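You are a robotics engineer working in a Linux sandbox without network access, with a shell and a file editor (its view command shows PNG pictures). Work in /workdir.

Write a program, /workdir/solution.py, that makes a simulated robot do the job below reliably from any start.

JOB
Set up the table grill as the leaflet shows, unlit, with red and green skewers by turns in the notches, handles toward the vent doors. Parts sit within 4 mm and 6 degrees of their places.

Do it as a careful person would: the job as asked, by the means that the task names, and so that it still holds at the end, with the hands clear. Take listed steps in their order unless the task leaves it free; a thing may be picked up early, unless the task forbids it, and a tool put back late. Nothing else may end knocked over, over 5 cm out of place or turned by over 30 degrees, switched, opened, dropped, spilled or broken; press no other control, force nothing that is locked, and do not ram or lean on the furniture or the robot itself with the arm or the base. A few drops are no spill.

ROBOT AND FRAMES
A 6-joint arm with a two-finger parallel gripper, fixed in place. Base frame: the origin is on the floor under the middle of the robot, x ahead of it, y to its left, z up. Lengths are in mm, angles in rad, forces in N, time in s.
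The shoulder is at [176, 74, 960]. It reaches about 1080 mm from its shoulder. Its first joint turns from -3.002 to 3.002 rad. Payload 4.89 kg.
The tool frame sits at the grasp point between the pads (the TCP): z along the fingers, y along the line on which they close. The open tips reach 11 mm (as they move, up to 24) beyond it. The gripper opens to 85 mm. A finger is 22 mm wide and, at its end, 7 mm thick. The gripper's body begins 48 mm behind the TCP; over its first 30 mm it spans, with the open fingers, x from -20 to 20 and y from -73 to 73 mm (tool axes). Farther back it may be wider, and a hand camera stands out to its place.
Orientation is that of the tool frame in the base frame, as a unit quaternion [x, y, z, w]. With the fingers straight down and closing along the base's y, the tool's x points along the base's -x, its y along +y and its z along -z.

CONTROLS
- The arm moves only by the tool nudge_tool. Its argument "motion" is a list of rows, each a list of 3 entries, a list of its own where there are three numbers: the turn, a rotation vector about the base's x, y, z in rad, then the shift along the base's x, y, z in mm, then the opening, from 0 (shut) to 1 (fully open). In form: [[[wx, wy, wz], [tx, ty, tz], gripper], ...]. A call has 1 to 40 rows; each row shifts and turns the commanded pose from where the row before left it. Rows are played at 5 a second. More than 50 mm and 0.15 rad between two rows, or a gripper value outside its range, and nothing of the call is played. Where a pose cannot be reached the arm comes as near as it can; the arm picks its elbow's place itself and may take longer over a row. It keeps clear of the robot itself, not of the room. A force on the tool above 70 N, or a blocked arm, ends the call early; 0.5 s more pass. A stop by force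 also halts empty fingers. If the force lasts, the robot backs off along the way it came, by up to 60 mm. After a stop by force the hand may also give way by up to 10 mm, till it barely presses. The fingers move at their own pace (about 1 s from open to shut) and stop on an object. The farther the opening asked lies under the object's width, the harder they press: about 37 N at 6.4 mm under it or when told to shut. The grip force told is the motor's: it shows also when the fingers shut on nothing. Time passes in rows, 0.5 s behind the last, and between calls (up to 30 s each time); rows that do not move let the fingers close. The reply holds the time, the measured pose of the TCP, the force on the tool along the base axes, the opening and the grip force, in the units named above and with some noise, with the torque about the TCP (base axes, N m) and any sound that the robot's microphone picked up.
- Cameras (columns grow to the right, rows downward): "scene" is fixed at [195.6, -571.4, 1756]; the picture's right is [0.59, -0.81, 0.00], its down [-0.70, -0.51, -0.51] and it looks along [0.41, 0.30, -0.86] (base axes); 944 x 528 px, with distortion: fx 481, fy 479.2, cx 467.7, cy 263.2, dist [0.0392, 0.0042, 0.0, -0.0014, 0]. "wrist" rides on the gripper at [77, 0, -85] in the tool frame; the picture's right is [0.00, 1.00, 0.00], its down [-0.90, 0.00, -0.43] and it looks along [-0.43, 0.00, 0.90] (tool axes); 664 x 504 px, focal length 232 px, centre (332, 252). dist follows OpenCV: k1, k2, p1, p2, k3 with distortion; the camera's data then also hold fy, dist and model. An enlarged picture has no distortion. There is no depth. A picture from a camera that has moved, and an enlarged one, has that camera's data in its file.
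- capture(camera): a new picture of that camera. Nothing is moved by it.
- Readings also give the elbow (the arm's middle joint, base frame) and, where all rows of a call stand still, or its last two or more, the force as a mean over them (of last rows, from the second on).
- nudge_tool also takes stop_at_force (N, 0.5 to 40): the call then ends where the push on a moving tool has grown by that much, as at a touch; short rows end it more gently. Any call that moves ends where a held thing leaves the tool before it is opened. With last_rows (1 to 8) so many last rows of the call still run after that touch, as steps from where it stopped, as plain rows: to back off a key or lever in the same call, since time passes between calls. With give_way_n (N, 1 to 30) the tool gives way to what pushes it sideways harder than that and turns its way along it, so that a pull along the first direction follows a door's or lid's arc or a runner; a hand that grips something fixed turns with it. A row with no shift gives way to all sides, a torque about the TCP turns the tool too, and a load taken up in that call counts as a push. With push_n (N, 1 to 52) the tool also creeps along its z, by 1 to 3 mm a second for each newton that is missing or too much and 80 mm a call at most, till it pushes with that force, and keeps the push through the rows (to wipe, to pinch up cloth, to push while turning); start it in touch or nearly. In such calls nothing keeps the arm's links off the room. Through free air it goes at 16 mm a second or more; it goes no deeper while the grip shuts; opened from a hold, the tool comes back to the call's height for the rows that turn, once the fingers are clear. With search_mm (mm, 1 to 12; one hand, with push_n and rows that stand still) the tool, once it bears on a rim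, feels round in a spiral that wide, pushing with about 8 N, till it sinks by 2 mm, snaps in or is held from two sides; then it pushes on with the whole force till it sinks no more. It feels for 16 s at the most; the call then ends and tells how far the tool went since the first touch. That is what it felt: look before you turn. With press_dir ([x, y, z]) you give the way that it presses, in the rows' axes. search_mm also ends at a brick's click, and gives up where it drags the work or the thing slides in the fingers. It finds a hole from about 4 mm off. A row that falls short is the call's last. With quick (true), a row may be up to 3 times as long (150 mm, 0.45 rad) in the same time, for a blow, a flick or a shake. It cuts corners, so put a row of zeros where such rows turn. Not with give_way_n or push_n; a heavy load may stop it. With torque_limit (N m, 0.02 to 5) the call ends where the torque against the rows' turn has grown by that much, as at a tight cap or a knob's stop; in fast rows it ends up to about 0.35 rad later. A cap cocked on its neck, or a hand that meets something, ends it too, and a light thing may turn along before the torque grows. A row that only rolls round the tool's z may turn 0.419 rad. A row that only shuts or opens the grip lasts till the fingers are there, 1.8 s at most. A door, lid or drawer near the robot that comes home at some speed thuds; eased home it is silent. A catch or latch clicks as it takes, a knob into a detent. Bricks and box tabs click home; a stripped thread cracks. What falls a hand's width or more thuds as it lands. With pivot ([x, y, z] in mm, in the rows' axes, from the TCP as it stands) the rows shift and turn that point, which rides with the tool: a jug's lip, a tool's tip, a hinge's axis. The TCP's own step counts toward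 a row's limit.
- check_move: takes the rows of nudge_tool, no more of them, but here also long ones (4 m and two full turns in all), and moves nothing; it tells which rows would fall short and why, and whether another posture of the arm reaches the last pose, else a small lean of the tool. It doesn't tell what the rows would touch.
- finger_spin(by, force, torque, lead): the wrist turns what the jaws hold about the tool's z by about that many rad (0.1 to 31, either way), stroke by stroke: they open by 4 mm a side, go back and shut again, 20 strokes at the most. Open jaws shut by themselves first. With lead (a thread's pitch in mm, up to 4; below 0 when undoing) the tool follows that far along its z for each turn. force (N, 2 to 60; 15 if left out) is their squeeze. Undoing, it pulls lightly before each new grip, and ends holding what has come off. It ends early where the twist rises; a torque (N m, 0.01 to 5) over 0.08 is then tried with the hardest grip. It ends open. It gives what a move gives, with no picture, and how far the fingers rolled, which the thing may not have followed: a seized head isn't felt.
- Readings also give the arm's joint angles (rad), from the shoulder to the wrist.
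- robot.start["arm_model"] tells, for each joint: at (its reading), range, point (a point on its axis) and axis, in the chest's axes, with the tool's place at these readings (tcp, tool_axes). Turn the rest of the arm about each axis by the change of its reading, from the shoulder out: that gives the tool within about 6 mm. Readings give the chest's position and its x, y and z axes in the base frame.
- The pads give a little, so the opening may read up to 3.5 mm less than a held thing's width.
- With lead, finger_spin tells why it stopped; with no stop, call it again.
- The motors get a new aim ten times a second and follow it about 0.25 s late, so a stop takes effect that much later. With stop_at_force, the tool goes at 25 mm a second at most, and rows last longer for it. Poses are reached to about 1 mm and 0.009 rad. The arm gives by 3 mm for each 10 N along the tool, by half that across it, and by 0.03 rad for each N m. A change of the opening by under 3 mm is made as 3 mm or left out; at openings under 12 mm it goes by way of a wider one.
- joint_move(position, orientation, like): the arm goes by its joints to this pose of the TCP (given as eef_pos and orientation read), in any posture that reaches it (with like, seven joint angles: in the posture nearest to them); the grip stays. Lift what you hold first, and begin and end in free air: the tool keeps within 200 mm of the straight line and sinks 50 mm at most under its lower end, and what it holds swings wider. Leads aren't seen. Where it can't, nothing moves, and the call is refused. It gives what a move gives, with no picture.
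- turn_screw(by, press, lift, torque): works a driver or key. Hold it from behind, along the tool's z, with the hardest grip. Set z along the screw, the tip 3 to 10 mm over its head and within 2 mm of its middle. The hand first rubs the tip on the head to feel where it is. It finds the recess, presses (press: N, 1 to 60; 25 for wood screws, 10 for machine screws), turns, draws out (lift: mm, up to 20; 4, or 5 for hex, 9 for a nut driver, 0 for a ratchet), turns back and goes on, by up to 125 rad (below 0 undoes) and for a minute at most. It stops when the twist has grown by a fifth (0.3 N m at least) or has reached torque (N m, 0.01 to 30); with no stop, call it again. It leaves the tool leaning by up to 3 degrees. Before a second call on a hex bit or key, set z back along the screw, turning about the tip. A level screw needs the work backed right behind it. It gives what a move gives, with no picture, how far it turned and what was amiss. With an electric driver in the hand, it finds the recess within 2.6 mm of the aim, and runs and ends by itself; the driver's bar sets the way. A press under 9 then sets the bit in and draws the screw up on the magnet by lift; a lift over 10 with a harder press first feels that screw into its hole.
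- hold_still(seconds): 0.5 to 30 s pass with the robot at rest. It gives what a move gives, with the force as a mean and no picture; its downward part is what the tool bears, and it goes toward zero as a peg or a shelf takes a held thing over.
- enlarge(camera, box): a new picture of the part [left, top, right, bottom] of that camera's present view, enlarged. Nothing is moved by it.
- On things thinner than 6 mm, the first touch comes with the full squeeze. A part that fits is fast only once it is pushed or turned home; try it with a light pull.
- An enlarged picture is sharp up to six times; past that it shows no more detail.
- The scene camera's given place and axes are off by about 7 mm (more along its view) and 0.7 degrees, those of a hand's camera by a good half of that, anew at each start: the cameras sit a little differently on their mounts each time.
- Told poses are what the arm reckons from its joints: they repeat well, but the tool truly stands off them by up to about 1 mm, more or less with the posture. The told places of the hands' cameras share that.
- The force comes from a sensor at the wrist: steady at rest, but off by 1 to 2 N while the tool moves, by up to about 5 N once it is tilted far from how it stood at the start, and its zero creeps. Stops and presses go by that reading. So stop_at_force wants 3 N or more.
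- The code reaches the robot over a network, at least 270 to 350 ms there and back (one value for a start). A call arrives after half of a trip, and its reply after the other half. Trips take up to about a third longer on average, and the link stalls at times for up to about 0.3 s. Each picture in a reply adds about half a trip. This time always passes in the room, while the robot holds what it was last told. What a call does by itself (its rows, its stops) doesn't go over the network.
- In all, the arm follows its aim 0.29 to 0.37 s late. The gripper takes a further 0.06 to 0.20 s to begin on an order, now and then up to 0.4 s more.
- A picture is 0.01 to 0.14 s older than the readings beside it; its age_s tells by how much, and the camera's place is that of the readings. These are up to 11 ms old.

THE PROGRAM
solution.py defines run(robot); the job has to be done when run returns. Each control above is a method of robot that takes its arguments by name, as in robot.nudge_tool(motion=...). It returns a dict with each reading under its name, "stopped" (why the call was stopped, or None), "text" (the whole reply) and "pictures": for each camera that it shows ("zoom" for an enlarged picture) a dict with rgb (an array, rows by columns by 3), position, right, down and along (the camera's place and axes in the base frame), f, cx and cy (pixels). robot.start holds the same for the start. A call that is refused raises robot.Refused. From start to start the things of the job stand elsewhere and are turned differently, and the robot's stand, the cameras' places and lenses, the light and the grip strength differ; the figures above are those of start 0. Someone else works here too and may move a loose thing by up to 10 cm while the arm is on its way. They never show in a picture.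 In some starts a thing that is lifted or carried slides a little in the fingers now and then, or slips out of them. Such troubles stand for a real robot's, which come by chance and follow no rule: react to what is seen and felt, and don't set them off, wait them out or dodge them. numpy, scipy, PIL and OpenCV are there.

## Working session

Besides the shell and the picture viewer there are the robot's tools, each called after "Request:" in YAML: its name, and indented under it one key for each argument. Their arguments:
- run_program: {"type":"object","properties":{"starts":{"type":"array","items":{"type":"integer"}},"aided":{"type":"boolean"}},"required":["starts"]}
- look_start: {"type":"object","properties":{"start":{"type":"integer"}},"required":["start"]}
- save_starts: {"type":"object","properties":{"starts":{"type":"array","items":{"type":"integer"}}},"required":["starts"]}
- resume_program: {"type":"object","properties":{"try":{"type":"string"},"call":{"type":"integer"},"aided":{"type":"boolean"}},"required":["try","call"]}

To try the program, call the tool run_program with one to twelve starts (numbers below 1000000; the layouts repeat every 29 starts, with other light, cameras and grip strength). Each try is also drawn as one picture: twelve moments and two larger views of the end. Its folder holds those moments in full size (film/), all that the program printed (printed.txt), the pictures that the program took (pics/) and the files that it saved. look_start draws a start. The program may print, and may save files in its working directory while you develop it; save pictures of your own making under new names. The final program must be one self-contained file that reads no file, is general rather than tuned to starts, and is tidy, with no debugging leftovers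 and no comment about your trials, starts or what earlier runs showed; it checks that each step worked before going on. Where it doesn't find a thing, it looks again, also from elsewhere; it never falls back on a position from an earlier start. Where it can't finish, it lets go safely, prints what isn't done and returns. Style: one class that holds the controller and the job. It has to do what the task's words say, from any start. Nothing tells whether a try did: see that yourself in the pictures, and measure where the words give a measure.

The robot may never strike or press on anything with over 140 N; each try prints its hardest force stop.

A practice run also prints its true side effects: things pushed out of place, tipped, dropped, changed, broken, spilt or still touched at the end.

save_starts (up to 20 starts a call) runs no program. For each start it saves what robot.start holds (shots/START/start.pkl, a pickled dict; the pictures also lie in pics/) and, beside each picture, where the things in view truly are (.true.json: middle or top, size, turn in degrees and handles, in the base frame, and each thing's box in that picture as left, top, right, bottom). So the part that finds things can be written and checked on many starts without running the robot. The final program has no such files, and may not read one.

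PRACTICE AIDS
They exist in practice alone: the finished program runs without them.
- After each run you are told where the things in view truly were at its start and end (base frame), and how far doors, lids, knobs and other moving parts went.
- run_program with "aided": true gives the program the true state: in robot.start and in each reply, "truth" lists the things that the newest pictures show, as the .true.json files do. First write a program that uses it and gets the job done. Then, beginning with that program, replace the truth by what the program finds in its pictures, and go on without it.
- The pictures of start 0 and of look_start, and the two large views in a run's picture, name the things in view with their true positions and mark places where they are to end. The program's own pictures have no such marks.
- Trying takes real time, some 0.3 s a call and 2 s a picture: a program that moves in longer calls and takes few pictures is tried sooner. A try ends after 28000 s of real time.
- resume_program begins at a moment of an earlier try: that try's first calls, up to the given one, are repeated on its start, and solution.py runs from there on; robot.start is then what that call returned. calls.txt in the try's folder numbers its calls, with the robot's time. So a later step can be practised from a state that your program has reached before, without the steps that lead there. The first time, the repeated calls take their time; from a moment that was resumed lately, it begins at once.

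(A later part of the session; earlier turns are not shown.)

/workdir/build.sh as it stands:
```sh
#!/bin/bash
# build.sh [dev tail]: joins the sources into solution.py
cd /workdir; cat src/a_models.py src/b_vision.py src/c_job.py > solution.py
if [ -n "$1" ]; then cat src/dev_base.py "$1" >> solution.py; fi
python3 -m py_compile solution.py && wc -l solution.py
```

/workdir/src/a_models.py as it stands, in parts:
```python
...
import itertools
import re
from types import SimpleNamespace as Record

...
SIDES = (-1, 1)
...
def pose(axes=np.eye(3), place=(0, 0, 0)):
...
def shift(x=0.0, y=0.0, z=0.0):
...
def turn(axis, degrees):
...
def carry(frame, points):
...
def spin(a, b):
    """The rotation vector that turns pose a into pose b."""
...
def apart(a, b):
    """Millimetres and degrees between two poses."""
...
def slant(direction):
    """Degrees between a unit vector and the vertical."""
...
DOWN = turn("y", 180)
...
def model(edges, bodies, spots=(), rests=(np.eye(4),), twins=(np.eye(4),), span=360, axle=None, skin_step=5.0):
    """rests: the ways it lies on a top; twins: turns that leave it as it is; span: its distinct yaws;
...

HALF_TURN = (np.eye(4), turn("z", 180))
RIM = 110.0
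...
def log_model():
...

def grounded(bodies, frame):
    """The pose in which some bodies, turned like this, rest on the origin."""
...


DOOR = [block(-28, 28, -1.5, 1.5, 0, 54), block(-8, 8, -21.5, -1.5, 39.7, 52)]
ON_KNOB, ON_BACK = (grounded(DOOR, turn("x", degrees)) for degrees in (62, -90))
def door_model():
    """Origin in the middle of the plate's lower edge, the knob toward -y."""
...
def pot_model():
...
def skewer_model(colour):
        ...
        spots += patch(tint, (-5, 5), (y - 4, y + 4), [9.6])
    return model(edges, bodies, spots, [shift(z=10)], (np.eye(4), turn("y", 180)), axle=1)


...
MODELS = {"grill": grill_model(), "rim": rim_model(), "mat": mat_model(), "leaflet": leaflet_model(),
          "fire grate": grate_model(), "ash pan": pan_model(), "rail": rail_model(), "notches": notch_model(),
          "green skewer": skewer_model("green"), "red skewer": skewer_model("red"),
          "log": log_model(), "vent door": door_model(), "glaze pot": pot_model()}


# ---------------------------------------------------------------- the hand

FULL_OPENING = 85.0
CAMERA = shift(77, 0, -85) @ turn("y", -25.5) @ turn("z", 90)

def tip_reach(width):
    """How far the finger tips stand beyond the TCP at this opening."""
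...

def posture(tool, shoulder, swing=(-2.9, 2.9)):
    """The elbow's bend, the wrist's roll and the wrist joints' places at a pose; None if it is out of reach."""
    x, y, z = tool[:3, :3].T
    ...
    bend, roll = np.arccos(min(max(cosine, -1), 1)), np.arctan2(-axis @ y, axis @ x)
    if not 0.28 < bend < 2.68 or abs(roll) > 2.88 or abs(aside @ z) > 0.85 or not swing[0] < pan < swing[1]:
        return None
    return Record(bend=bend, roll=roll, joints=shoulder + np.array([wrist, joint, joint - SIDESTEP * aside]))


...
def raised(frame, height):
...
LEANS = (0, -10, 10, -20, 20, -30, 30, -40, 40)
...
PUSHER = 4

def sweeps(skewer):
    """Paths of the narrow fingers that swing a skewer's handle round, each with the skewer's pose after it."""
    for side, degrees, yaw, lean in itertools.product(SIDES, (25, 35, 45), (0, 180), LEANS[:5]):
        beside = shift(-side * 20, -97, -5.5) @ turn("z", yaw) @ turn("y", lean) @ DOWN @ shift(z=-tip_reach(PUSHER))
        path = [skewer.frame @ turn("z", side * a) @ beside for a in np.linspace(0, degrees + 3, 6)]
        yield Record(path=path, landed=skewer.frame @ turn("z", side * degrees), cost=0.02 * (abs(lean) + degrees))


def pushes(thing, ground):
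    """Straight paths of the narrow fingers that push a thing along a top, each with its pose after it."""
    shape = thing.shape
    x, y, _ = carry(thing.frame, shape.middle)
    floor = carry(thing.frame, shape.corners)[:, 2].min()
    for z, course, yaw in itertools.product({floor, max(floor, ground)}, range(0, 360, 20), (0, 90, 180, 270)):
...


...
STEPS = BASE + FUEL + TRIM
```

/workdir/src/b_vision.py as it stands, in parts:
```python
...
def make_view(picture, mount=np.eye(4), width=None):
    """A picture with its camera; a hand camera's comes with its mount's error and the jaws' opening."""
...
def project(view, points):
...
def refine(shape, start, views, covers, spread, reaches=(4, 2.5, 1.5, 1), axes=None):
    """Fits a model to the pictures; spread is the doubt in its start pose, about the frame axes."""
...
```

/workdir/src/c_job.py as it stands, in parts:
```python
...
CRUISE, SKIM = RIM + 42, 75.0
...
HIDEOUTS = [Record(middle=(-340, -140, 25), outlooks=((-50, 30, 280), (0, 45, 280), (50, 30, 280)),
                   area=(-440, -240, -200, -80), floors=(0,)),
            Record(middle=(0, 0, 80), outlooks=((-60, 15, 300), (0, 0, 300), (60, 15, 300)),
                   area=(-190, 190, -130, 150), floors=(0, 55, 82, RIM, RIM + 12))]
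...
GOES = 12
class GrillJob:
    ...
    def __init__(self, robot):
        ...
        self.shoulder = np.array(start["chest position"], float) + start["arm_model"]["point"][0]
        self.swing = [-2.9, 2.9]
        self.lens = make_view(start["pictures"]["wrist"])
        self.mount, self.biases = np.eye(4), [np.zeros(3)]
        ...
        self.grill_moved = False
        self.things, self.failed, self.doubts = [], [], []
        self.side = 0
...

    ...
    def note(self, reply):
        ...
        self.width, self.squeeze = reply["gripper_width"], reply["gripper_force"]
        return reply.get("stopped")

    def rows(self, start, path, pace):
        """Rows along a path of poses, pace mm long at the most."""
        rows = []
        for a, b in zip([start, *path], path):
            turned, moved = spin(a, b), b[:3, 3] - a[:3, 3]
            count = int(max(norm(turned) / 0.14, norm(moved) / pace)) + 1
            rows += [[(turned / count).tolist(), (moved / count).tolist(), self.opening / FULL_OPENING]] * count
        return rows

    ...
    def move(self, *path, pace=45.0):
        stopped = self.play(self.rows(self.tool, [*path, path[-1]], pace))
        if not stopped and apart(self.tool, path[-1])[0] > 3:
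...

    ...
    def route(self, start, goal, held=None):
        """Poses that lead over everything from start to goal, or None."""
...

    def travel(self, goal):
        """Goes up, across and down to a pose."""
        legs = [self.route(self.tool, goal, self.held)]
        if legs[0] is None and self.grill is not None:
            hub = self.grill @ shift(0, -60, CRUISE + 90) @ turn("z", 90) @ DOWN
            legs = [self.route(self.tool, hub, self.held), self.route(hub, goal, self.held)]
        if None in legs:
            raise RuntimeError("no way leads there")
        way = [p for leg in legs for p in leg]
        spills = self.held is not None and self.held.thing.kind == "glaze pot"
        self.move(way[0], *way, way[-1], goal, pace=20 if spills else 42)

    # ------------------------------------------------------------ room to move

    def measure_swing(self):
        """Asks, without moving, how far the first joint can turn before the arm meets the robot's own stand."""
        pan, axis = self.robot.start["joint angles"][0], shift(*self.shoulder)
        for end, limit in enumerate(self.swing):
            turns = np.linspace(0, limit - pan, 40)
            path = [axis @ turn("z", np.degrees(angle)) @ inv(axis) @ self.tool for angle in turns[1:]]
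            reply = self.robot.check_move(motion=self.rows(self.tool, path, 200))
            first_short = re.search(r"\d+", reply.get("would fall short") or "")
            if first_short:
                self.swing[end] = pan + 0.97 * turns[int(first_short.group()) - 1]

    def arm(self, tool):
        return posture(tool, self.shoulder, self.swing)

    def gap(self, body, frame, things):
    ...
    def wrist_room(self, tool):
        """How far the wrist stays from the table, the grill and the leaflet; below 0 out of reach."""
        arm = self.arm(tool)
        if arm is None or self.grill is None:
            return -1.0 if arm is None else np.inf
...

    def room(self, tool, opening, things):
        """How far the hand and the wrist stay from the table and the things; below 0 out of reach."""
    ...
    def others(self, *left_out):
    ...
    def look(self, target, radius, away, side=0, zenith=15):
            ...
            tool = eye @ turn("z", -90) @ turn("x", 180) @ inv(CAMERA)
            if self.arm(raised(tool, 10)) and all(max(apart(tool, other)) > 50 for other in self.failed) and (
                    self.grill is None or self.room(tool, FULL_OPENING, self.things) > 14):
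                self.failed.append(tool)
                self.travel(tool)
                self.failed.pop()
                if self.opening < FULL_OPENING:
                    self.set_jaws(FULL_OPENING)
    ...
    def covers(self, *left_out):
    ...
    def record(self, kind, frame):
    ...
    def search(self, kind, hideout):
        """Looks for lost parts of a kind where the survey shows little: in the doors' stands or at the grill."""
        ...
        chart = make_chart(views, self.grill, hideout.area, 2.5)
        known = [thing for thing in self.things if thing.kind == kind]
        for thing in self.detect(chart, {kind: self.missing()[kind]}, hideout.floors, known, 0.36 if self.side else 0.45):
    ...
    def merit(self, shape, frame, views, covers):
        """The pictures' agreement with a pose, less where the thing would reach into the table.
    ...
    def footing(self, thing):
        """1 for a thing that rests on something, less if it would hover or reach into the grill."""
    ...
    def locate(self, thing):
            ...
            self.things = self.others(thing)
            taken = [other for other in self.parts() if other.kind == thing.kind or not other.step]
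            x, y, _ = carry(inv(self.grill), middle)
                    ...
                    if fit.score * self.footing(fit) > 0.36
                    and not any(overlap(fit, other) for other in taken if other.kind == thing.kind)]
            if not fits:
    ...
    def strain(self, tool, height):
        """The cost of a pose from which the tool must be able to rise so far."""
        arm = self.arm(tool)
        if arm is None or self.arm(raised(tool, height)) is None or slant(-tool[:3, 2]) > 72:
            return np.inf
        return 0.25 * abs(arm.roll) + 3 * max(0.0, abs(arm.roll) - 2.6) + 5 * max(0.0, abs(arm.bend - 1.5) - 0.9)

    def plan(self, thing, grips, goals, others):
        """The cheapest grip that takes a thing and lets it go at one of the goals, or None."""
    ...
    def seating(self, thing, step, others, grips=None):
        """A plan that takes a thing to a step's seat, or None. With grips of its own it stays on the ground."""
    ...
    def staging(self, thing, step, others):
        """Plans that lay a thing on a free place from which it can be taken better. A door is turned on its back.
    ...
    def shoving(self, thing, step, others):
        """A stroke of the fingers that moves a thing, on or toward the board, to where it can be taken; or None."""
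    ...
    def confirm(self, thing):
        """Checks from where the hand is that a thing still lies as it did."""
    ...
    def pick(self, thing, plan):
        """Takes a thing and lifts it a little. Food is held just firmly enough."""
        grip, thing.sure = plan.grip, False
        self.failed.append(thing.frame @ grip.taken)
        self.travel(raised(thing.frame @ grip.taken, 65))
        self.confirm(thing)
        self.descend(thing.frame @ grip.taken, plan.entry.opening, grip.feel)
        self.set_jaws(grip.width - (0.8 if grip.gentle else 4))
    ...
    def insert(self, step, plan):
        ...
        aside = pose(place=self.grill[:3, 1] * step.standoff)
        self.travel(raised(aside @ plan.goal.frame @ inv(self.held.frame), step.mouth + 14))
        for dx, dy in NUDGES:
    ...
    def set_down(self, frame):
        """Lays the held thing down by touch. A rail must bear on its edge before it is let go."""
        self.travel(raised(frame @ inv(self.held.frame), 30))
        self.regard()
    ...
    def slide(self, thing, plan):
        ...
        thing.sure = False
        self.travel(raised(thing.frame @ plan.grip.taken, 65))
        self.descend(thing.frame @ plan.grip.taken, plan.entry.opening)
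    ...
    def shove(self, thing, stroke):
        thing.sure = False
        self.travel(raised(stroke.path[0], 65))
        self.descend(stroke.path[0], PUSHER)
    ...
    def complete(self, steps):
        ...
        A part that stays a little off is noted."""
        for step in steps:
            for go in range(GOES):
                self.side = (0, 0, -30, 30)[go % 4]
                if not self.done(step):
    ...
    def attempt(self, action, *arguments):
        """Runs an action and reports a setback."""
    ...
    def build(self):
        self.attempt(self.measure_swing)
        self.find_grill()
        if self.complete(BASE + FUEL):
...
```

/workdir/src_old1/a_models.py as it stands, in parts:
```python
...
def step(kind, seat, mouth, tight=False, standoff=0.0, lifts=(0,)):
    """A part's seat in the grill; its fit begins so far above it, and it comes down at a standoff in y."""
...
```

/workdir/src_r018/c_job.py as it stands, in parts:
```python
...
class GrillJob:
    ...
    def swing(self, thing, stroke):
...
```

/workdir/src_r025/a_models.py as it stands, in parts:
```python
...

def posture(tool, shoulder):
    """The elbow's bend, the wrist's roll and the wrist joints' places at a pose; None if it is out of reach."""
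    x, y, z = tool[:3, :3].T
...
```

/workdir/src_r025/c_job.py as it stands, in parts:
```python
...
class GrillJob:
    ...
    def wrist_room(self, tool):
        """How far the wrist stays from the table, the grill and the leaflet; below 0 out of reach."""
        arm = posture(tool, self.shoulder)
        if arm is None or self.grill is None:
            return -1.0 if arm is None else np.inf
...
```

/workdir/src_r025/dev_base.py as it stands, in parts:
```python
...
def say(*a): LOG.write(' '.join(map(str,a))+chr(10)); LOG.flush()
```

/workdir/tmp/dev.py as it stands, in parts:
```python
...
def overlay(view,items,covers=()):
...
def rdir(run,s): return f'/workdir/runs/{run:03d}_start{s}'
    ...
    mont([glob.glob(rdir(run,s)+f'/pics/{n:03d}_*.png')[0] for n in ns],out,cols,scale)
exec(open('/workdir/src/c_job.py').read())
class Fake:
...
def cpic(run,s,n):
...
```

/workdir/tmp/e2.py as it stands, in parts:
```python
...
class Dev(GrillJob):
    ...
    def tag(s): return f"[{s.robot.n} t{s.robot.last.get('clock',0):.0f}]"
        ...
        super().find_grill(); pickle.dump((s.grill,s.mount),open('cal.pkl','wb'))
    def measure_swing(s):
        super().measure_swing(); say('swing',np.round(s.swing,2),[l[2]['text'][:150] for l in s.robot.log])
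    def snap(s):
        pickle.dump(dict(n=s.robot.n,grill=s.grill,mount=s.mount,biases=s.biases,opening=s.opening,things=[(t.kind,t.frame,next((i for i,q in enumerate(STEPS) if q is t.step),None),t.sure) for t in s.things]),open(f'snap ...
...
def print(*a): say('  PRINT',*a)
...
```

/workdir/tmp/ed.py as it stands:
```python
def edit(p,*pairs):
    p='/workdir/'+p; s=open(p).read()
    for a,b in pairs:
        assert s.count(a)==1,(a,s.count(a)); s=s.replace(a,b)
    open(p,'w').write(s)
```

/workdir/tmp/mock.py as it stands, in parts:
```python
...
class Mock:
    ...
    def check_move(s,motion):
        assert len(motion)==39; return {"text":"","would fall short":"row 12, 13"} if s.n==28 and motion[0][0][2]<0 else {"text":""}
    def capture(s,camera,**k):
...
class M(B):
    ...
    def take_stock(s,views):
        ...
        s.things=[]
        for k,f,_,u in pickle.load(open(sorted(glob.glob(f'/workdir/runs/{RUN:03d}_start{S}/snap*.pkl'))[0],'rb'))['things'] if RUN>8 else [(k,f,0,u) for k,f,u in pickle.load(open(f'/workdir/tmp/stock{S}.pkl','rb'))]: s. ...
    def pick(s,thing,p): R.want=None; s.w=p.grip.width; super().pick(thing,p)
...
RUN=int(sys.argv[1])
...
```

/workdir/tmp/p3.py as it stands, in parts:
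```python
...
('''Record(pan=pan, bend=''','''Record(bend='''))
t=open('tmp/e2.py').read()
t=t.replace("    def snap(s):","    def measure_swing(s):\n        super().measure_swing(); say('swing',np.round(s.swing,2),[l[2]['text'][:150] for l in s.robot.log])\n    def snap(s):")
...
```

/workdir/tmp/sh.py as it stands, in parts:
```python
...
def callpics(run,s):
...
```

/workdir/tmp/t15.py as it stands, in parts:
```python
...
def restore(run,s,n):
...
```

```bash
cd /workdir && python3 --version && cat > tmp/p1.py <<'E'
exec(open('/workdir/tmp/ed.py').read())
edit('src/a_models.py',
 ("import re\n",""),
 ('''def posture(tool, shoulder, swing=(-2.9, 2.9)):
    """The elbow's bend, the wrist's roll and the wrist joints' places at a pose; None if it is out of reach."""''',
  '''def posture(tool, shoulder):
    """The arm's pan, bend and roll and the wrist joints' places at a pose; None if it is out of reach."""'''),
 ("abs(roll) > 2.88 or abs(aside @ z) > 0.85 or not swing[0] < pan < swing[1]:","max(abs(roll), abs(pan)) > 2.88 or abs(aside @ z) > 0.85:"),
 ("return Record(bend=bend, roll=roll,","return Record(pan=pan, bend=bend, roll=roll,"))
edit('src/c_job.py',
 ("        self.swing = [-2.9, 2.9]\n",""),
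 ("self.things, self.failed, self.doubts = [], [], []","self.things, self.failed, self.barred, self.doubts = [], [], [], []"),
 ('''        return reply.get("stopped")
''','''        return reply.get("stopped") or reply.get("out of reach, approached as far as the arm can")
'''),
 ('''    def rows(self, start, path, pace):
        """Rows along a path of poses, pace mm long at the most."""
        rows = []
        for a, b in zip([start, *path], path):
            turned, moved = spin(a, b), b[:3, 3] - a[:3, 3]
            count = int(max(norm(turned) / 0.14, norm(moved) / pace)) + 1
''','''    def rows(self, path, pace, arc=0.14):
        """Rows from the tool's pose along a path of poses, of pace mm and arc rad at the most."""
        rows = []
        for a, b in zip([self.tool, *path], path):
            turned, moved = spin(a, b), b[:3, 3] - a[:3, 3]
            count = int(max(norm(turned) / arc, norm(moved) / pace)) + 1
'''),
 ('''    def travel(self, goal):
        """Goes up, across and down to a pose."""
        legs = [self.route(self.tool, goal, self.held)]
        if legs[0] is None and self.grill is not None:
            hub = self.grill @ shift(0, -60, CRUISE + 90) @ turn("z", 90) @ DOWN
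            legs = [self.route(self.tool, hub, self.held), self.route(hub, goal, self.held)]
        if None in legs:
            raise RuntimeError("no way leads there")
        way = [p for leg in legs for p in leg]
        spills = self.held is not None and self.held.thing.kind == "glaze pot"
        self.move(way[0], *way, way[-1], goal, pace=20 if spills else 42)
''','''    def way_to(self, goal, height=0.0):
        """A way up, across and down to so high over a pose, or None. The robot is asked whether it can follow it
        down to that pose without meeting itself; if not, the pose is barred."""
        above, refused = raised(goal, height), False
        hubs = [] if self.grill is None else [self.grill @ shift(0, -60, CRUISE + 90) @ turn("z", 90) @ DOWN]
        for stops in ([self.tool, above], *([self.tool, hub, above] for hub in hubs)):
            legs = [self.route(a, b, self.held) for a, b in zip(stops, stops[1:])]
            if None not in legs:
                way = [p for leg in legs for p in leg]
                rows = self.rows([*way[:-1:len(way) // 36 + 1], way[-1], above, goal], np.inf, np.inf)
                refused = self.robot.check_move(motion=rows).get("would fall short")
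                if not refused:
                    return [way[0], *way, way[-1], above]
        if refused:
            self.barred.append(posture(goal, self.shoulder))
        return None

    def travel(self, goal, height):
        way = self.way_to(goal, height)
        if way is None:
            raise RuntimeError("no way leads there")
        self.move(*way, pace=20 if self.held and self.held.thing.kind == "glaze pot" else 42)
'''),
 ('''    def measure_swing(self):
        """Asks, without moving, how far the first joint can turn before the arm meets the robot's own stand."""
        pan, axis = self.robot.start["joint angles"][0], shift(*self.shoulder)
        for end, limit in enumerate(self.swing):
            turns = np.linspace(0, limit - pan, 40)
            path = [axis @ turn("z", np.degrees(angle)) @ inv(axis) @ self.tool for angle in turns[1:]]
            reply = self.robot.check_move(motion=self.rows(self.tool, path, 200))
            first_short = re.search(r"\\d+", reply.get("would fall short") or "")
            if first_short:
                self.swing[end] = pan + 0.97 * turns[int(first_short.group()) - 1]

    def arm(self, tool):
        return posture(tool, self.shoulder, self.swing)
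''','''    def stance(self, tool, height):
        """The arm's posture at a pose from which it must be able to rise so far; None if out of reach or barred."""
        arm = posture(tool, self.shoulder)
        if arm and all(norm(arm.joints[2] - other.joints[2]) > 40 for other in filter(None, self.barred)):
            return posture(raised(tool, height), self.shoulder) and arm
        return None
'''),
 ('''        arm = self.arm(tool)
        if arm is None or self.grill is None:''','''        arm = posture(tool, self.shoulder)
        if arm is None or self.grill is None:'''),
 ('''            if self.arm(raised(tool, 10)) and all(max(apart(tool, other)) > 50 for other in self.failed) and (
                    self.grill is None or self.room(tool, FULL_OPENING, self.things) > 14):
                self.failed.append(tool)
                self.travel(tool)
                self.failed.pop()
''','''            free = self.stance(tool, 10) and (self.grill is None or self.room(tool, FULL_OPENING, self.things) > 14)
            way = free and self.way_to(tool)
            if way:
                self.move(*way, pace=42)
'''),
 ('''        """The cost of a pose from which the tool must be able to rise so far."""
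        arm = self.arm(tool)
        if arm is None or self.arm(raised(tool, height)) is None or slant(-tool[:3, 2]) > 72:
            return np.inf
        return 0.25 * abs(arm.roll) + 3 * max(0.0, abs(arm.roll) - 2.6) + 5 * max(0.0, abs(arm.bend - 1.5) - 0.9)
''','''        """The cost of a pose from which the tool must be able to rise so far; it grows near the joints' limits."""
        arm = self.stance(tool, height)
        if arm is None or slant(-tool[:3, 2]) > 72:
            return np.inf
        excess = np.abs([arm.pan, arm.bend - 1.5, arm.roll]) - (1.8, 0.9, 2.6)
        return 0.25 * abs(arm.roll) + np.maximum(excess, 0) @ (12, 5, 3)
'''),
 ('''        grip, thing.sure = plan.grip, False
        self.failed.append(thing.frame @ grip.taken)
        self.travel(raised(thing.frame @ grip.taken, 65))
        self.confirm(thing)
''','''        grip = plan.grip
        self.failed.append(thing.frame @ grip.taken)
        self.travel(thing.frame @ grip.taken, 65)
        thing.sure = False
        self.confirm(thing)
'''),
 ("self.travel(raised(aside @ plan.goal.frame @ inv(self.held.frame), step.mouth + 14))","self.travel(aside @ plan.goal.frame @ inv(self.held.frame), step.mouth + 14)"),
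 ("self.travel(raised(frame @ inv(self.held.frame), 30))","self.travel(frame @ inv(self.held.frame), 30)"),
 ("self.travel(raised(thing.frame @ plan.grip.taken, 65))","self.travel(thing.frame @ plan.grip.taken, 65)"),
 ("self.travel(raised(stroke.path[0], 65))","self.travel(stroke.path[0], 65)"),
 ("        self.attempt(self.measure_swing)\n",""),
 ('''        for step in steps:
            for go in range(GOES):''','''        for step in steps:
            self.barred = []
            for go in range(GOES):'''),
 ("known = [thing for thing in self.things if thing.kind == kind]","known = [thing for thing in self.things if alike(thing.kind, kind)]"),
 ("if other.kind == thing.kind or not other.step]","if alike(other.kind, thing.kind) or not other.step]"),
 ("for other in taken if other.kind == thing.kind)]","for other in taken if alike(other.kind, thing.kind))]"),
)
s=open('/workdir/src/c_job.py').read(); s=s.replace("self.rows(self.tool, ","self.rows("); open('/workdir/src/c_job.py','w').write(s)
edit('src/a_models.py',('''          "log": log_model(), "vent door": door_model(), "glaze pot": pot_model()}
''','''          "log": log_model(), "vent door": door_model(), "glaze pot": pot_model()}


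def alike(kind, other):
    """Whether two kinds differ in their colour at the most."""
    return kind.split()[-1] == other.split()[-1]
'''))
edit('tmp/e2.py',('''    def measure_swing(s):
        super().measure_swing(); say('swing',np.round(s.swing,2),[l[2]['text'][:150] for l in s.robot.log])
''','''    def way_to(s,goal,height=0):
        n=len(s.robot.log); r=super().way_to(goal,height)
        for l in s.robot.log[n:]:
            if l[2].get('would fall short'): say(s.tag(),' VET',bool(r),len(l[1]['motion']),round(getattr(posture(goal,s.shoulder),'pan',9),2),l[2]['would fall short'][:130])
        if r is None and n==len(s.robot.log): say(s.tag(),' NOROUTE')
        return r
'''))
edit('tmp/mock.py',('''assert len(motion)==39; return {"text":"","would fall short":"row 12, 13"} if s.n==28 and motion[0][0][2]<0 else {"text":""}''',
'''assert len(motion)<=40 and sum(norm(r[1]) for r in motion)<4000 and sum(norm(r[0]) for r in motion)<12; T=s.T
        for w,t,g in motion:
            T=pose(Rotation.from_rotvec(w).as_matrix()@T[:3,:3],T[:3,3]+t); a=posture(T,np.array([60,0,960]))
            if a and a.pan<-1.86: return {"text":"","would fall short":"row 12, 13"}
        return {"text":""}'''))
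E
python3 tmp/p1.py && grep -n "self.rows(" src/c_job.py | cut -c1-140 && ./build.sh tmp/e2.py && OMP_NUM_THREADS=1 python3 tmp/mock.py 31 28 57 && grep -c VET tmp/mock/dev.txt; grep "VET\|NOROUTE\|SETB" tmp/mock/dev.txt | head
```

```text
Python 3.13.15
61:        stopped = self.play(self.rows([*path, path[-1]], pace))
63:            stopped = self.play(self.rows([path[-1]] * 2, pace))
69:        self.play(self.rows([self.tool] * 2, 1))
82:                for row in self.rows([raised(self.tool, -depth)], pace)]
115:                rows = self.rows([*way[:-1:len(way) // 36 + 1], way[-1], above, goal], np.inf, np.inf)
669:            if not self.play(self.rows([plan.goal.frame @ plan.grip.held] * 2, 1.5), stop_at_force=15):
679:        self.play(self.rows(stroke.path[1:], 5), stop_at_force=6)
1763 solution.py
28 done 0 sim 578 cpu 3
57 done 0 sim 578 cpu 3
12
[33 t49]    SETBACK found no ash pan
[66 t96]    SETBACK found no ash pan
[68 t96]  VET False 17 -1.9 row 12, 13
[68 t96]  VET False 24 -1.9 row 12, 13
[70 t96]  VET False 17 -1.9 row 12, 13
[70 t96]  VET False 24 -1.9 row 12, 13
[72 t96]  VET False 21 -1.98 row 12, 13
[72 t96]  VET False 25 -1.98 row 12, 13
[105 t144]    SETBACK found no ash pan
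[138 t192]    SETBACK found no ash pan
```

```bash
cd /workdir && python3 - <<'E'
exec(open('/workdir/tmp/ed.py').read())
edit('tmp/mock.py',("""pickle.load(open(sorted(glob.glob(f'/workdir/runs/{RUN:03d}_start{S}/snap*.pkl'))[0],'rb'))['things'] if""","""next(T for T in (pickle.load(open(f,'rb'))['things'] for f in sorted(glob.glob(f'/workdir/runs/{RUN:03d}_start{S}/snap*.pkl'))) if len(T)>9) if"""))
E
OMP_NUM_THREADS=1 python3 tmp/mock.py 31 57; grep "VET\|NOROUTE\|SETB\|plan" tmp/mock/dev.txt | cut -c1-140 | head -30; OMP_NUM_THREADS=1 python3 tmp/mock.py 16 0 4 7 18
```

```text
57 done 16 sim 1143 cpu 43
[21 t28]  plan c2.9 w40 lean 0/0 roll -1.1/0.4 in 10.0 out 5.0@50 lift 0 at [  0.  -0. 110.]
[43 t64]  plan c2.0 w12 lean 0/0 roll -0.9/0.4 in 7.1 out 5.0@22 lift 0 at [-239.81   24.62    0.  ]
[65 t100]  plan c6.4 w31 lean 0/0 roll 0.1/-1.1 in 6.3 out 2.0@32 lift 11 at [ 199.83 -135.59   13.4 ]
[87 t134]  plan c6.4 w31 lean 0/0 roll -0.0/-1.2 in 6.3 out 2.0@32 lift 11 at [ 263.84 -135.58   13.4 ]
[109 t169]  plan c6.7 w31 lean 0/0 roll -0.2/-1.1 in 6.3 out 2.0@32 lift 11 at [ 327.84 -135.81   13.4 ]
[131 t205]  plan c8.8 w31 lean 0/0 roll -0.4/-1.2 in 6.3 out 2.0@32 lift 11 at [ 391.73 -135.78   13.4 ]
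[133 t205]  VET False 16 -1.97 row 12, 13
[133 t205]  VET False 28 -1.97 row 12, 13
[133 t205]    SETBACK no way leads there
[133 t205]  plan c5.4 w31 lean 10/10 roll -0.3/0.0 in 5.0 out 5.0@41 lift 0 at [ 391.73 -135.78   13.4 ]
[135 t205]  VET False 17 -1.93 row 12, 13
[135 t205]  VET False 28 -1.93 row 12, 13
[135 t205]    SETBACK no way leads there
[135 t205]  plan c6.4 w80 lean 20/20 roll 1.4/0.1 in 4.0 out 5.0@85 lift 0 at [ 391.73 -135.78   13.4 ]
[159 t249]  plan c6.8 w31 lean 0/0 roll -1.4/-1.2 in 6.3 out 2.0@32 lift 11 at [-240.    70.    13.4]
[199 t315]  plan c3.4 w56 lean 29/67 roll -0.7/0.0 in 6.4 out 5.0@66 lift 0 at [-443.9  -210.71   -5.92]
[223 t358]  plan c2.3 w16 lean 55/36 roll 0.0/0.7 in 6.2 out 5.0@26 lift 0 at [ 240.  -147.     1.5]
[245 t394]  plan c3.9 w54 lean 51/70 roll 0.9/0.0 in 9.7 out 5.0@64 lift 0 at [-279.93 -164.69   23.24]
[269 t436]  plan c3.2 w16 lean 32/59 roll -1.1/0.4 in 6.0 out 5.0@26 lift 0 at [ 267.  -120.     1.5]
[291 t473]  plan c4.7 w12 lean 14/0 roll -1.0/-1.2 in 4.7 out 3.8@22 lift 0 at [   0.02 -128.17   -0.  ]
[313 t508]  plan c2.8 w12 lean 0/0 roll -1.0/-1.1 in 10.0 out 3.8@22 lift 0 at [   0.04 -168.68   -0.  ]
[335 t539]  plan c1.6 w46 lean 0/0 roll -0.2/0.1 in 10.0 out 5.0@56 lift 0 at [-213.67 -162.45   -0.  ]
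[357 t575]  plan c2.2 w9 lean 0/0 roll 0.1/0.6 in 6.1 out 5.0@19 lift 0 at [223.05  58.06  10.  ]
[376 t604]  plan c2.3 w9 lean 0/0 roll -0.1/0.6 in 6.1 out 5.0@19 lift 0 at [319.31  57.82  10.  ]
[395 t634]  plan c2.2 w9 lean 0/0 roll -0.0/0.5 in 6.1 out 5.0@19 lift 0 at [271.11  57.86  10.  ]
[414 t664]  plan c2.8 w9 lean 0/0 roll -0.2/0.5 in 6.1 out 5.0@19 lift 0 at [366.8   57.87  10.  ]
[453 t729]  plan c2.2 w9 lean 0/0 roll -0.4/0.4 in 6.1 out 5.0@19 lift 0 at [174.67  58.38  10.  ]
[472 t758]  plan c4.0 w9 lean 0/0 roll -0.3/0.3 in 6.1 out 5.0@19 lift 0 at [414.91  57.29  10.  ]
[474 t758]  VET False 13 -1.94 row 12, 13
[474 t758]  VET False 19 -1.94 row 12, 13
0 done 17 sim 797 cpu 33
4 done 17 sim 757 cpu 38
7 done 17 sim 854 cpu 44
18 done 17 sim 824 cpu 42
```

```bash
cd /workdir && OMP_NUM_THREADS=1 python3 tmp/mock.py 31 57; awk '/414.91/{f=1} f' tmp/mock/dev.txt | grep -v "PRINT\|INSTALL" | cut -c1-150 | head -40
```

```text
57 done 16 sim 1143 cpu 48
[472 t758]  plan c4.0 w9 lean 0/0 roll -0.3/0.3 in 6.1 out 5.0@19 lift 0 at [414.91  57.29  10.  ]
[474 t758]  VET False 13 -1.94 row 12, 13
[474 t758]  VET False 19 -1.94 row 12, 13
[474 t758]    SETBACK no way leads there
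[474 t758]  plan c5.0 w9 lean 20/20 roll -0.3/0.3 in 5.0 out 5.0@19 lift 0 at [414.91  57.29  10.  ]
[476 t758]  VET False 13 -1.89 row 12, 13
[476 t758]  VET False 19 -1.89 row 12, 13
[476 t758]    SETBACK no way leads there
[476 t758]  plan c6.1 w9 lean 30/30 roll -0.2/0.2 in 3.9 out 5.0@19 lift 0 at [414.91  57.29  10.  ]
[478 t758]  VET False 13 -1.87 row 12, 13
[478 t758]  VET False 19 -1.87 row 12, 13
[478 t758]    SETBACK no way leads there
[478 t758]  plan c6.8 w9 lean 10/10 roll -0.3/0.3 in 6.2 out 5.0@19 lift 0 at [414.91  57.29  10.  ]
[480 t758]  VET False 13 -1.91 row 12, 13
[480 t758]  VET False 19 -1.91 row 12, 13
[480 t758]    SETBACK no way leads there
[504 t790]  search_grill []
[513 t805]  search_grill []
[513 t805]    SETBACK found no green skewer
[537 t838]  search_grill []
[546 t853]  search_grill []
[546 t853]    SETBACK found no green skewer
[548 t853]  VET False 17 -1.9 row 12, 13
[548 t853]  VET False 24 -1.9 row 12, 13
[550 t853]  VET False 17 -1.9 row 12, 13
[550 t853]  VET False 24 -1.9 row 12, 13
[552 t853]  VET False 21 -1.98 row 12, 13
[552 t853]  VET False 25 -1.98 row 12, 13
[576 t885]  search_grill []
[585 t900]  search_grill []
[585 t900]    SETBACK found no green skewer
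[609 t934]  search_grill []
[618 t949]  search_grill []
[618 t949]    SETBACK found no green skewer
[642 t982]  search_grill []
[651 t997]  search_grill []
[651 t997]    SETBACK found no green skewer
[675 t1030]  search_grill []
[684 t1045]  search_grill []
[684 t1045]    SETBACK found no green skewer
```

```bash
cd /workdir && python3 - <<'E'
exec(open('/workdir/tmp/ed.py').read())
s=open('src/a_models.py').read()
g=s[s.index("def grounded("):s.index("DOOR = [")]
edit('src/a_models.py',(g,""),("HALF_TURN = (np.eye(4)",g+"HALF_TURN = (np.eye(4)"),
("""    return model(edges, bodies, spots, [shift(z=10)], (np.eye(4), turn("y", 180)), axle=1)""",
"""    leaning = [grounded(bodies, turn("x", side * degrees)) for side in SIDES for degrees in (14, 40, 52)]
    return model(edges, bodies, spots, [shift(z=10), *leaning], (np.eye(4), turn("y", 180)), axle=1)"""))
E
cd tmp && cat > t42.py <<'E'
exec(open("t26.py").read().rsplit("if __name__",1)[0])
j=restore(31,54,350); P=callpics(31,54)
def show(): print([(t.kind[:3],carry(inv(j.grill)@t.frame,t.shape.middle).round().tolist(),round(90-slant(t.frame[:3,1])),round(t.score,2)) for t in j.things if 'skewer' in t.kind])
t=time.time(); j.take_stock([make_view(cpic(31,54,c),j.mount,85) for c in P if 350<c<=361]); show(); print(time.time()-t)
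j.things=[t for t in j.things if not ('skewer' in t.kind and abs(t.frame[2,1])>.2)]
V=[make_view(cpic(31,54,c),j.mount,85) for c in P if 367<c<=373]
j.look_round=lambda *a: V
t=time.time(); j.search('red skewer',HIDEOUTS[1]); show(); print(time.time()-t)
sh=MODELS['red skewer']; st=j.grill@shift(173,-42,66)@turn('z',-73)@turn('x',-48)@shift(*-sh.middle)
S=[make_view(cpic(31,54,c),j.mount,85) for c in P if 350<c<=361]
for W in (S,V):
  for r in (0,20,-20,45,90):
    f=refine(sh,st@turn('y',r),W,j.covers(),(4,4,5,8,8,6),(5,3,2,1.5,1)); print(r,six(inv(st)@f),round(j.merit(sh,f,W,j.covers()),2),j.footing(j.record('red skewer',f)))
ims=[]
for v in V+S[:3]:
    c=project(v,carry(st,sh.middle)); im=overlay(v,[(sh,st)],j.covers()); ims.append(cv2.resize(cv2.getRectSubPix(im,(200,200),tuple(map(float,c))),(400,400)))
cv2.imwrite('m.png',np.vstack([np.hstack(ims[:3]),np.hstack(ims[3:])]))
E
OMP_NUM_THREADS=1 python3 t42.py
```

```text
[('gre', [415.0, 37.0, 10.0], 0, np.float64(0.75)), ('gre', [372.0, 69.0, 10.0], 0, np.float64(0.75)), ('red', [271.0, 38.0, 10.0], 0, np.float64(0.72)), ('gre', [319.0, 37.0, 10.0], 0, np.float64(0.72)), ('red', [172.0, -43.0, 68.0], -48, np.float64(0.6)), ('red', [153.0, 39.0, 10.0], 0, np.float64(0.58))]
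28.052781105041504
[('gre', [415.0, 37.0, 10.0], 0, np.float64(0.75)), ('gre', [372.0, 69.0, 10.0], 0, np.float64(0.75)), ('red', [271.0, 38.0, 10.0], 0, np.float64(0.72)), ('gre', [319.0, 37.0, 10.0], 0, np.float64(0.72)), ('red', [153.0, 39.0, 10.0], 0, np.float64(0.58)), ('red', [170.0, -45.0, 69.0], -49, np.float64(0.49))]
8.273212671279907
0 [ 1.76 -2.66  0.21 -0.35  0.93 -0.87] 0.6 1.0
20 [ 1.61 -2.57  0.16 -0.36  2.39 -0.77] 0.61 1.0
-20 [ 1.96 -2.79  0.27 -0.39 -1.03 -0.98] 0.59 1.0
45 [ 1.95 -3.34  3.67  2.87 24.51 -0.88] 0.34 1.0
90 [ 1.42 -3.14 -0.24 -0.57 93.88 -1.39] 0.49 1.0
0 [ 2.39 -2.13  0.55 -0.1  -5.33 -1.03] 0.49 1.0
20 [ 2.32 -2.03  0.54 -0.11 -4.7  -1.  ] 0.48 1.0
-20 [ 2.41 -1.99  0.55 -0.09 -6.04 -1.02] 0.49 1.0
45 [ 2.24  7.8   1.94  1.81 24.01 -0.66] 0.15 1.0
90 [ 2.18 -2.1  -0.31  0.16 84.07 -0.7 ] 0.56 1.0
```

View /workdir/tmp/m.png

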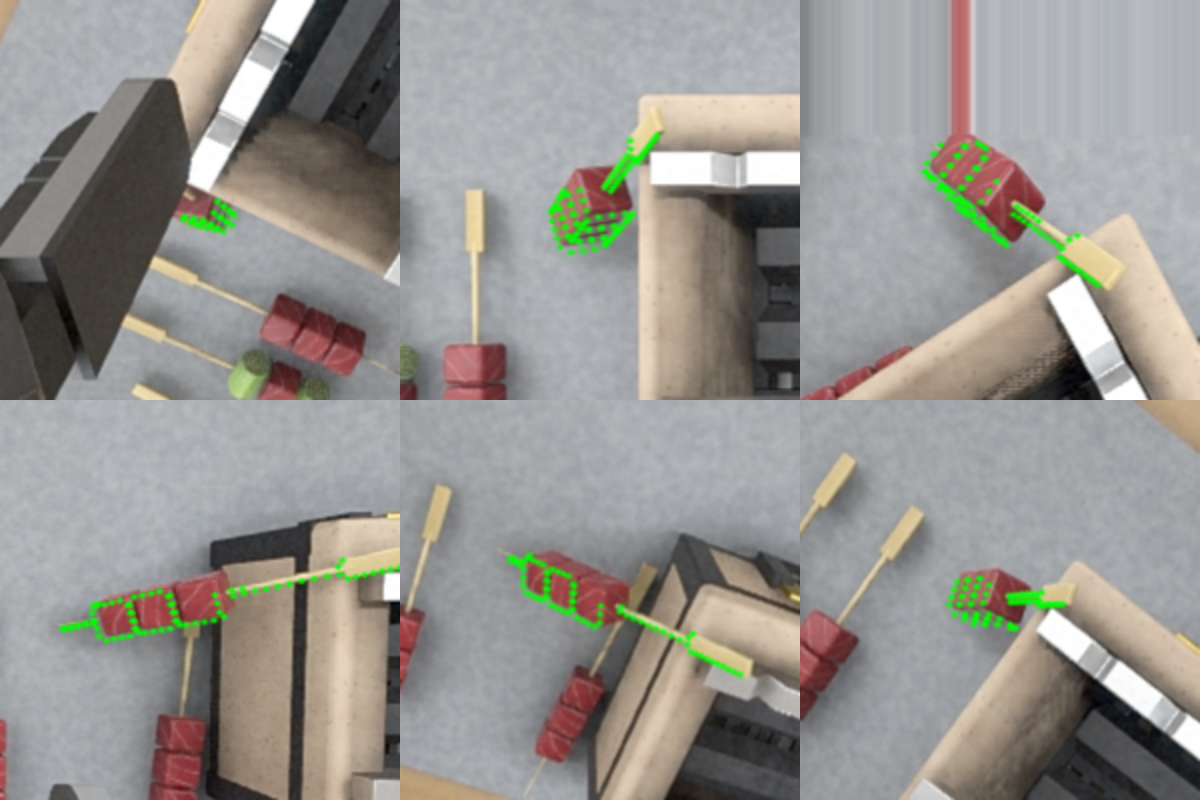

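```bash
cd /workdir && python3 - <<'E'
exec(open('/workdir/tmp/ed.py').read())
s=open('src/a_models.py').read()
g=s[s.index("def sweeps("):s.index("def pushes(")]
edit('src/a_models.py',(g,'''def sweeps(skewer):
    """Paths of the narrow fingers that swing a skewer round by its handle or its tip, each with its pose after it."""
    levers = [(-97, 0, 15)] + [(60, pivot, 11) for pivot in (0, 16, 32)]
    for (lever, pivot, touch), side, degrees, yaw, lean in itertools.product(
            levers, SIDES, (25, 35, 45), (0, 180), LEANS[:5]):
        poses = [skewer.frame @ shift(y=pivot) @ turn("z", angle) @ shift(y=-pivot)
                 for angle in np.linspace(0, -np.sign(lever) * side * degrees, 6)]
        fingers = turn("z", yaw) @ turn("y", lean) @ DOWN @ shift(z=-tip_reach(PUSHER))
        path = [frame @ shift(-side * gap, lever, -5.5) @ fingers for frame, gap in zip(poses, np.linspace(20, touch, 6))]
        yield Record(path=path, landed=poses[-1], cost=0.02 * (abs(lean) + degrees + pivot) + 3 * (lever > 0))


'''),("for side in SIDES for degrees in (14, 40, 52)]","for side in SIDES for degrees in (33, 50)]"))
E
cd tmp && cat > t43.py <<'E'
exec(open("t26.py").read().rsplit("if __name__",1)[0])
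def G(T): return six(inv(j.grill)@T)[[0,1,5]].round().tolist()
j=restore(31,54,449); j.things=[t for t in j.things if t.step or t.frame[2,3]<800 or 'skewer' not in t.kind]
th=[t for t in j.things if t.kind=='red skewer' and not t.step][0]; st=STEPS[13]
for f in (th.frame,j.grill@shift(147,0,10),j.grill@shift(150,30,10)@turn('z',3),j.grill@shift(175,58,10),j.grill@shift(0,-97,10)@turn('z',90)):
    th.frame=f; t=time.time(); s=j.shoving(th,st,j.others(th)); print(G(f),s and (G(s.landed),G(s.path[0]),G(s.path[-1]),round(s.cost,1)),round(time.time()-t,1))
j=restore(31,54,350); P=callpics(31,54)
t=time.time(); j.take_stock([make_view(cpic(31,54,c),j.mount,85) for c in P if 350<c<=361]); print(time.time()-t)
th=[t for t in j.things if 'skewer' in t.kind and abs(t.frame[2,1])>.2][0]; p=j.seating(th,STEPS[11],j.others(th)); print(th.score,p and (p.cost,p.entry,p.exit,slant(-(th.frame@p.grip.taken)[:3,2]),slant(-(p.goal.frame@p.grip.held)[:3,2])))
p=j.staging(th,STEPS[11],j.others(th))[0]; print(p and (p.cost,p.entry,p.exit))
for run,s in ((31,54),(31,57),(31,25),(22,62),(22,68),(24,104)):
    snaps=sorted(glob.glob(rdir(run,s)+'/snap*')); a,b=[int(x[-8:-4]) for x in snaps[:2]]
    j=restore(run,s,a); P=callpics(run,s); V=[make_view(cpic(run,s,c),j.mount,85) for c in P if a<c<=a+10]
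    t=time.time(); j.take_stock(V); old=restore(run,s,b)
    print(s,round(time.time()-t),[(round(t.score,2),t.sure,round(min(norm(t.frame[:3,3]-o.frame[:3,3]) for o in old.things if o.kind==t.kind),1)) for t in j.things if 'skewer' in t.kind])
E
OMP_NUM_THREADS=1 python3 t43.py | sed 's/np.float64//g;s/np.True_/T/g'
```

```text
[154.0, 60.0, -5.0] ([161.0, 61.0, 20.0], [180.0, 118.0, 0.0], [152.0, 121.0, 0.0], (6.1)) 3.3
[147.0, 0.0, -0.0] None 2.4
[150.0, 30.0, 3.0] ([163.0, 34.0, 28.0], [171.0, 91.0, -16.0], [149.0, 94.0, -15.0], (7.7)) 2.5
[175.0, 58.0, -0.0] ([175.0, 58.0, 25.0], [163.0, -39.0, -0.0], [210.0, -33.0, 6.0], (4.2)) 2.8
[0.0, -97.0, 90.0] None 2.3
22.23491644859314
0.6085879012007298 ((4.916096216814719), namespace(room=(3.7303785893496446), opening=29), namespace(room=5, opening=19), (2.7468302764702974), (49.99998475922489))
((5.333232514435355), namespace(room=(3.7303785893496446), opening=29), namespace(room=5, opening=19))
54 33 [((0.76), T, (0.0)), ((0.74), T, (0.0)), ((0.72), T, (0.0)), ((0.72), T, (0.0)), ((0.72), T, (0.0)), ((0.71), T, (0.0))]
57 34 [((0.77), T, (0.0)), ((0.76), T, (0.0)), ((0.75), T, (0.0)), ((0.74), T, (0.0)), ((0.72), T, (0.0)), ((0.71), T, (0.0))]
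25 34 [((0.77), T, (0.0)), ((0.76), T, (0.0)), ((0.73), T, (0.0)), ((0.73), T, (0.0)), ((0.72), T, (0.0)), ((0.67), T, (0.0))]
62 36 [((0.76), T, (0.0)), ((0.76), T, (0.0)), ((0.76), T, (0.0)), ((0.75), T, (0.0)), ((0.72), T, (0.0)), ((0.71), T, (0.0))]
68 33 [((0.78), T, (0.0)), ((0.77), T, (0.0)), ((0.73), T, (0.0)), ((0.7), T, (0.0)), ((0.68), T, (0.0)), ((0.66), T, (0.0))]
104 30 [((0.82), T, (0.0)), ((0.78), T, (0.0)), ((0.77), T, (0.0)), ((0.76), T, (0.0)), ((0.73), T, (0.0)), ((0.73), T, (0.0))]
```

```bash
cd /workdir && ./build.sh tmp/e2.py
```

```text
1768 solution.py
```

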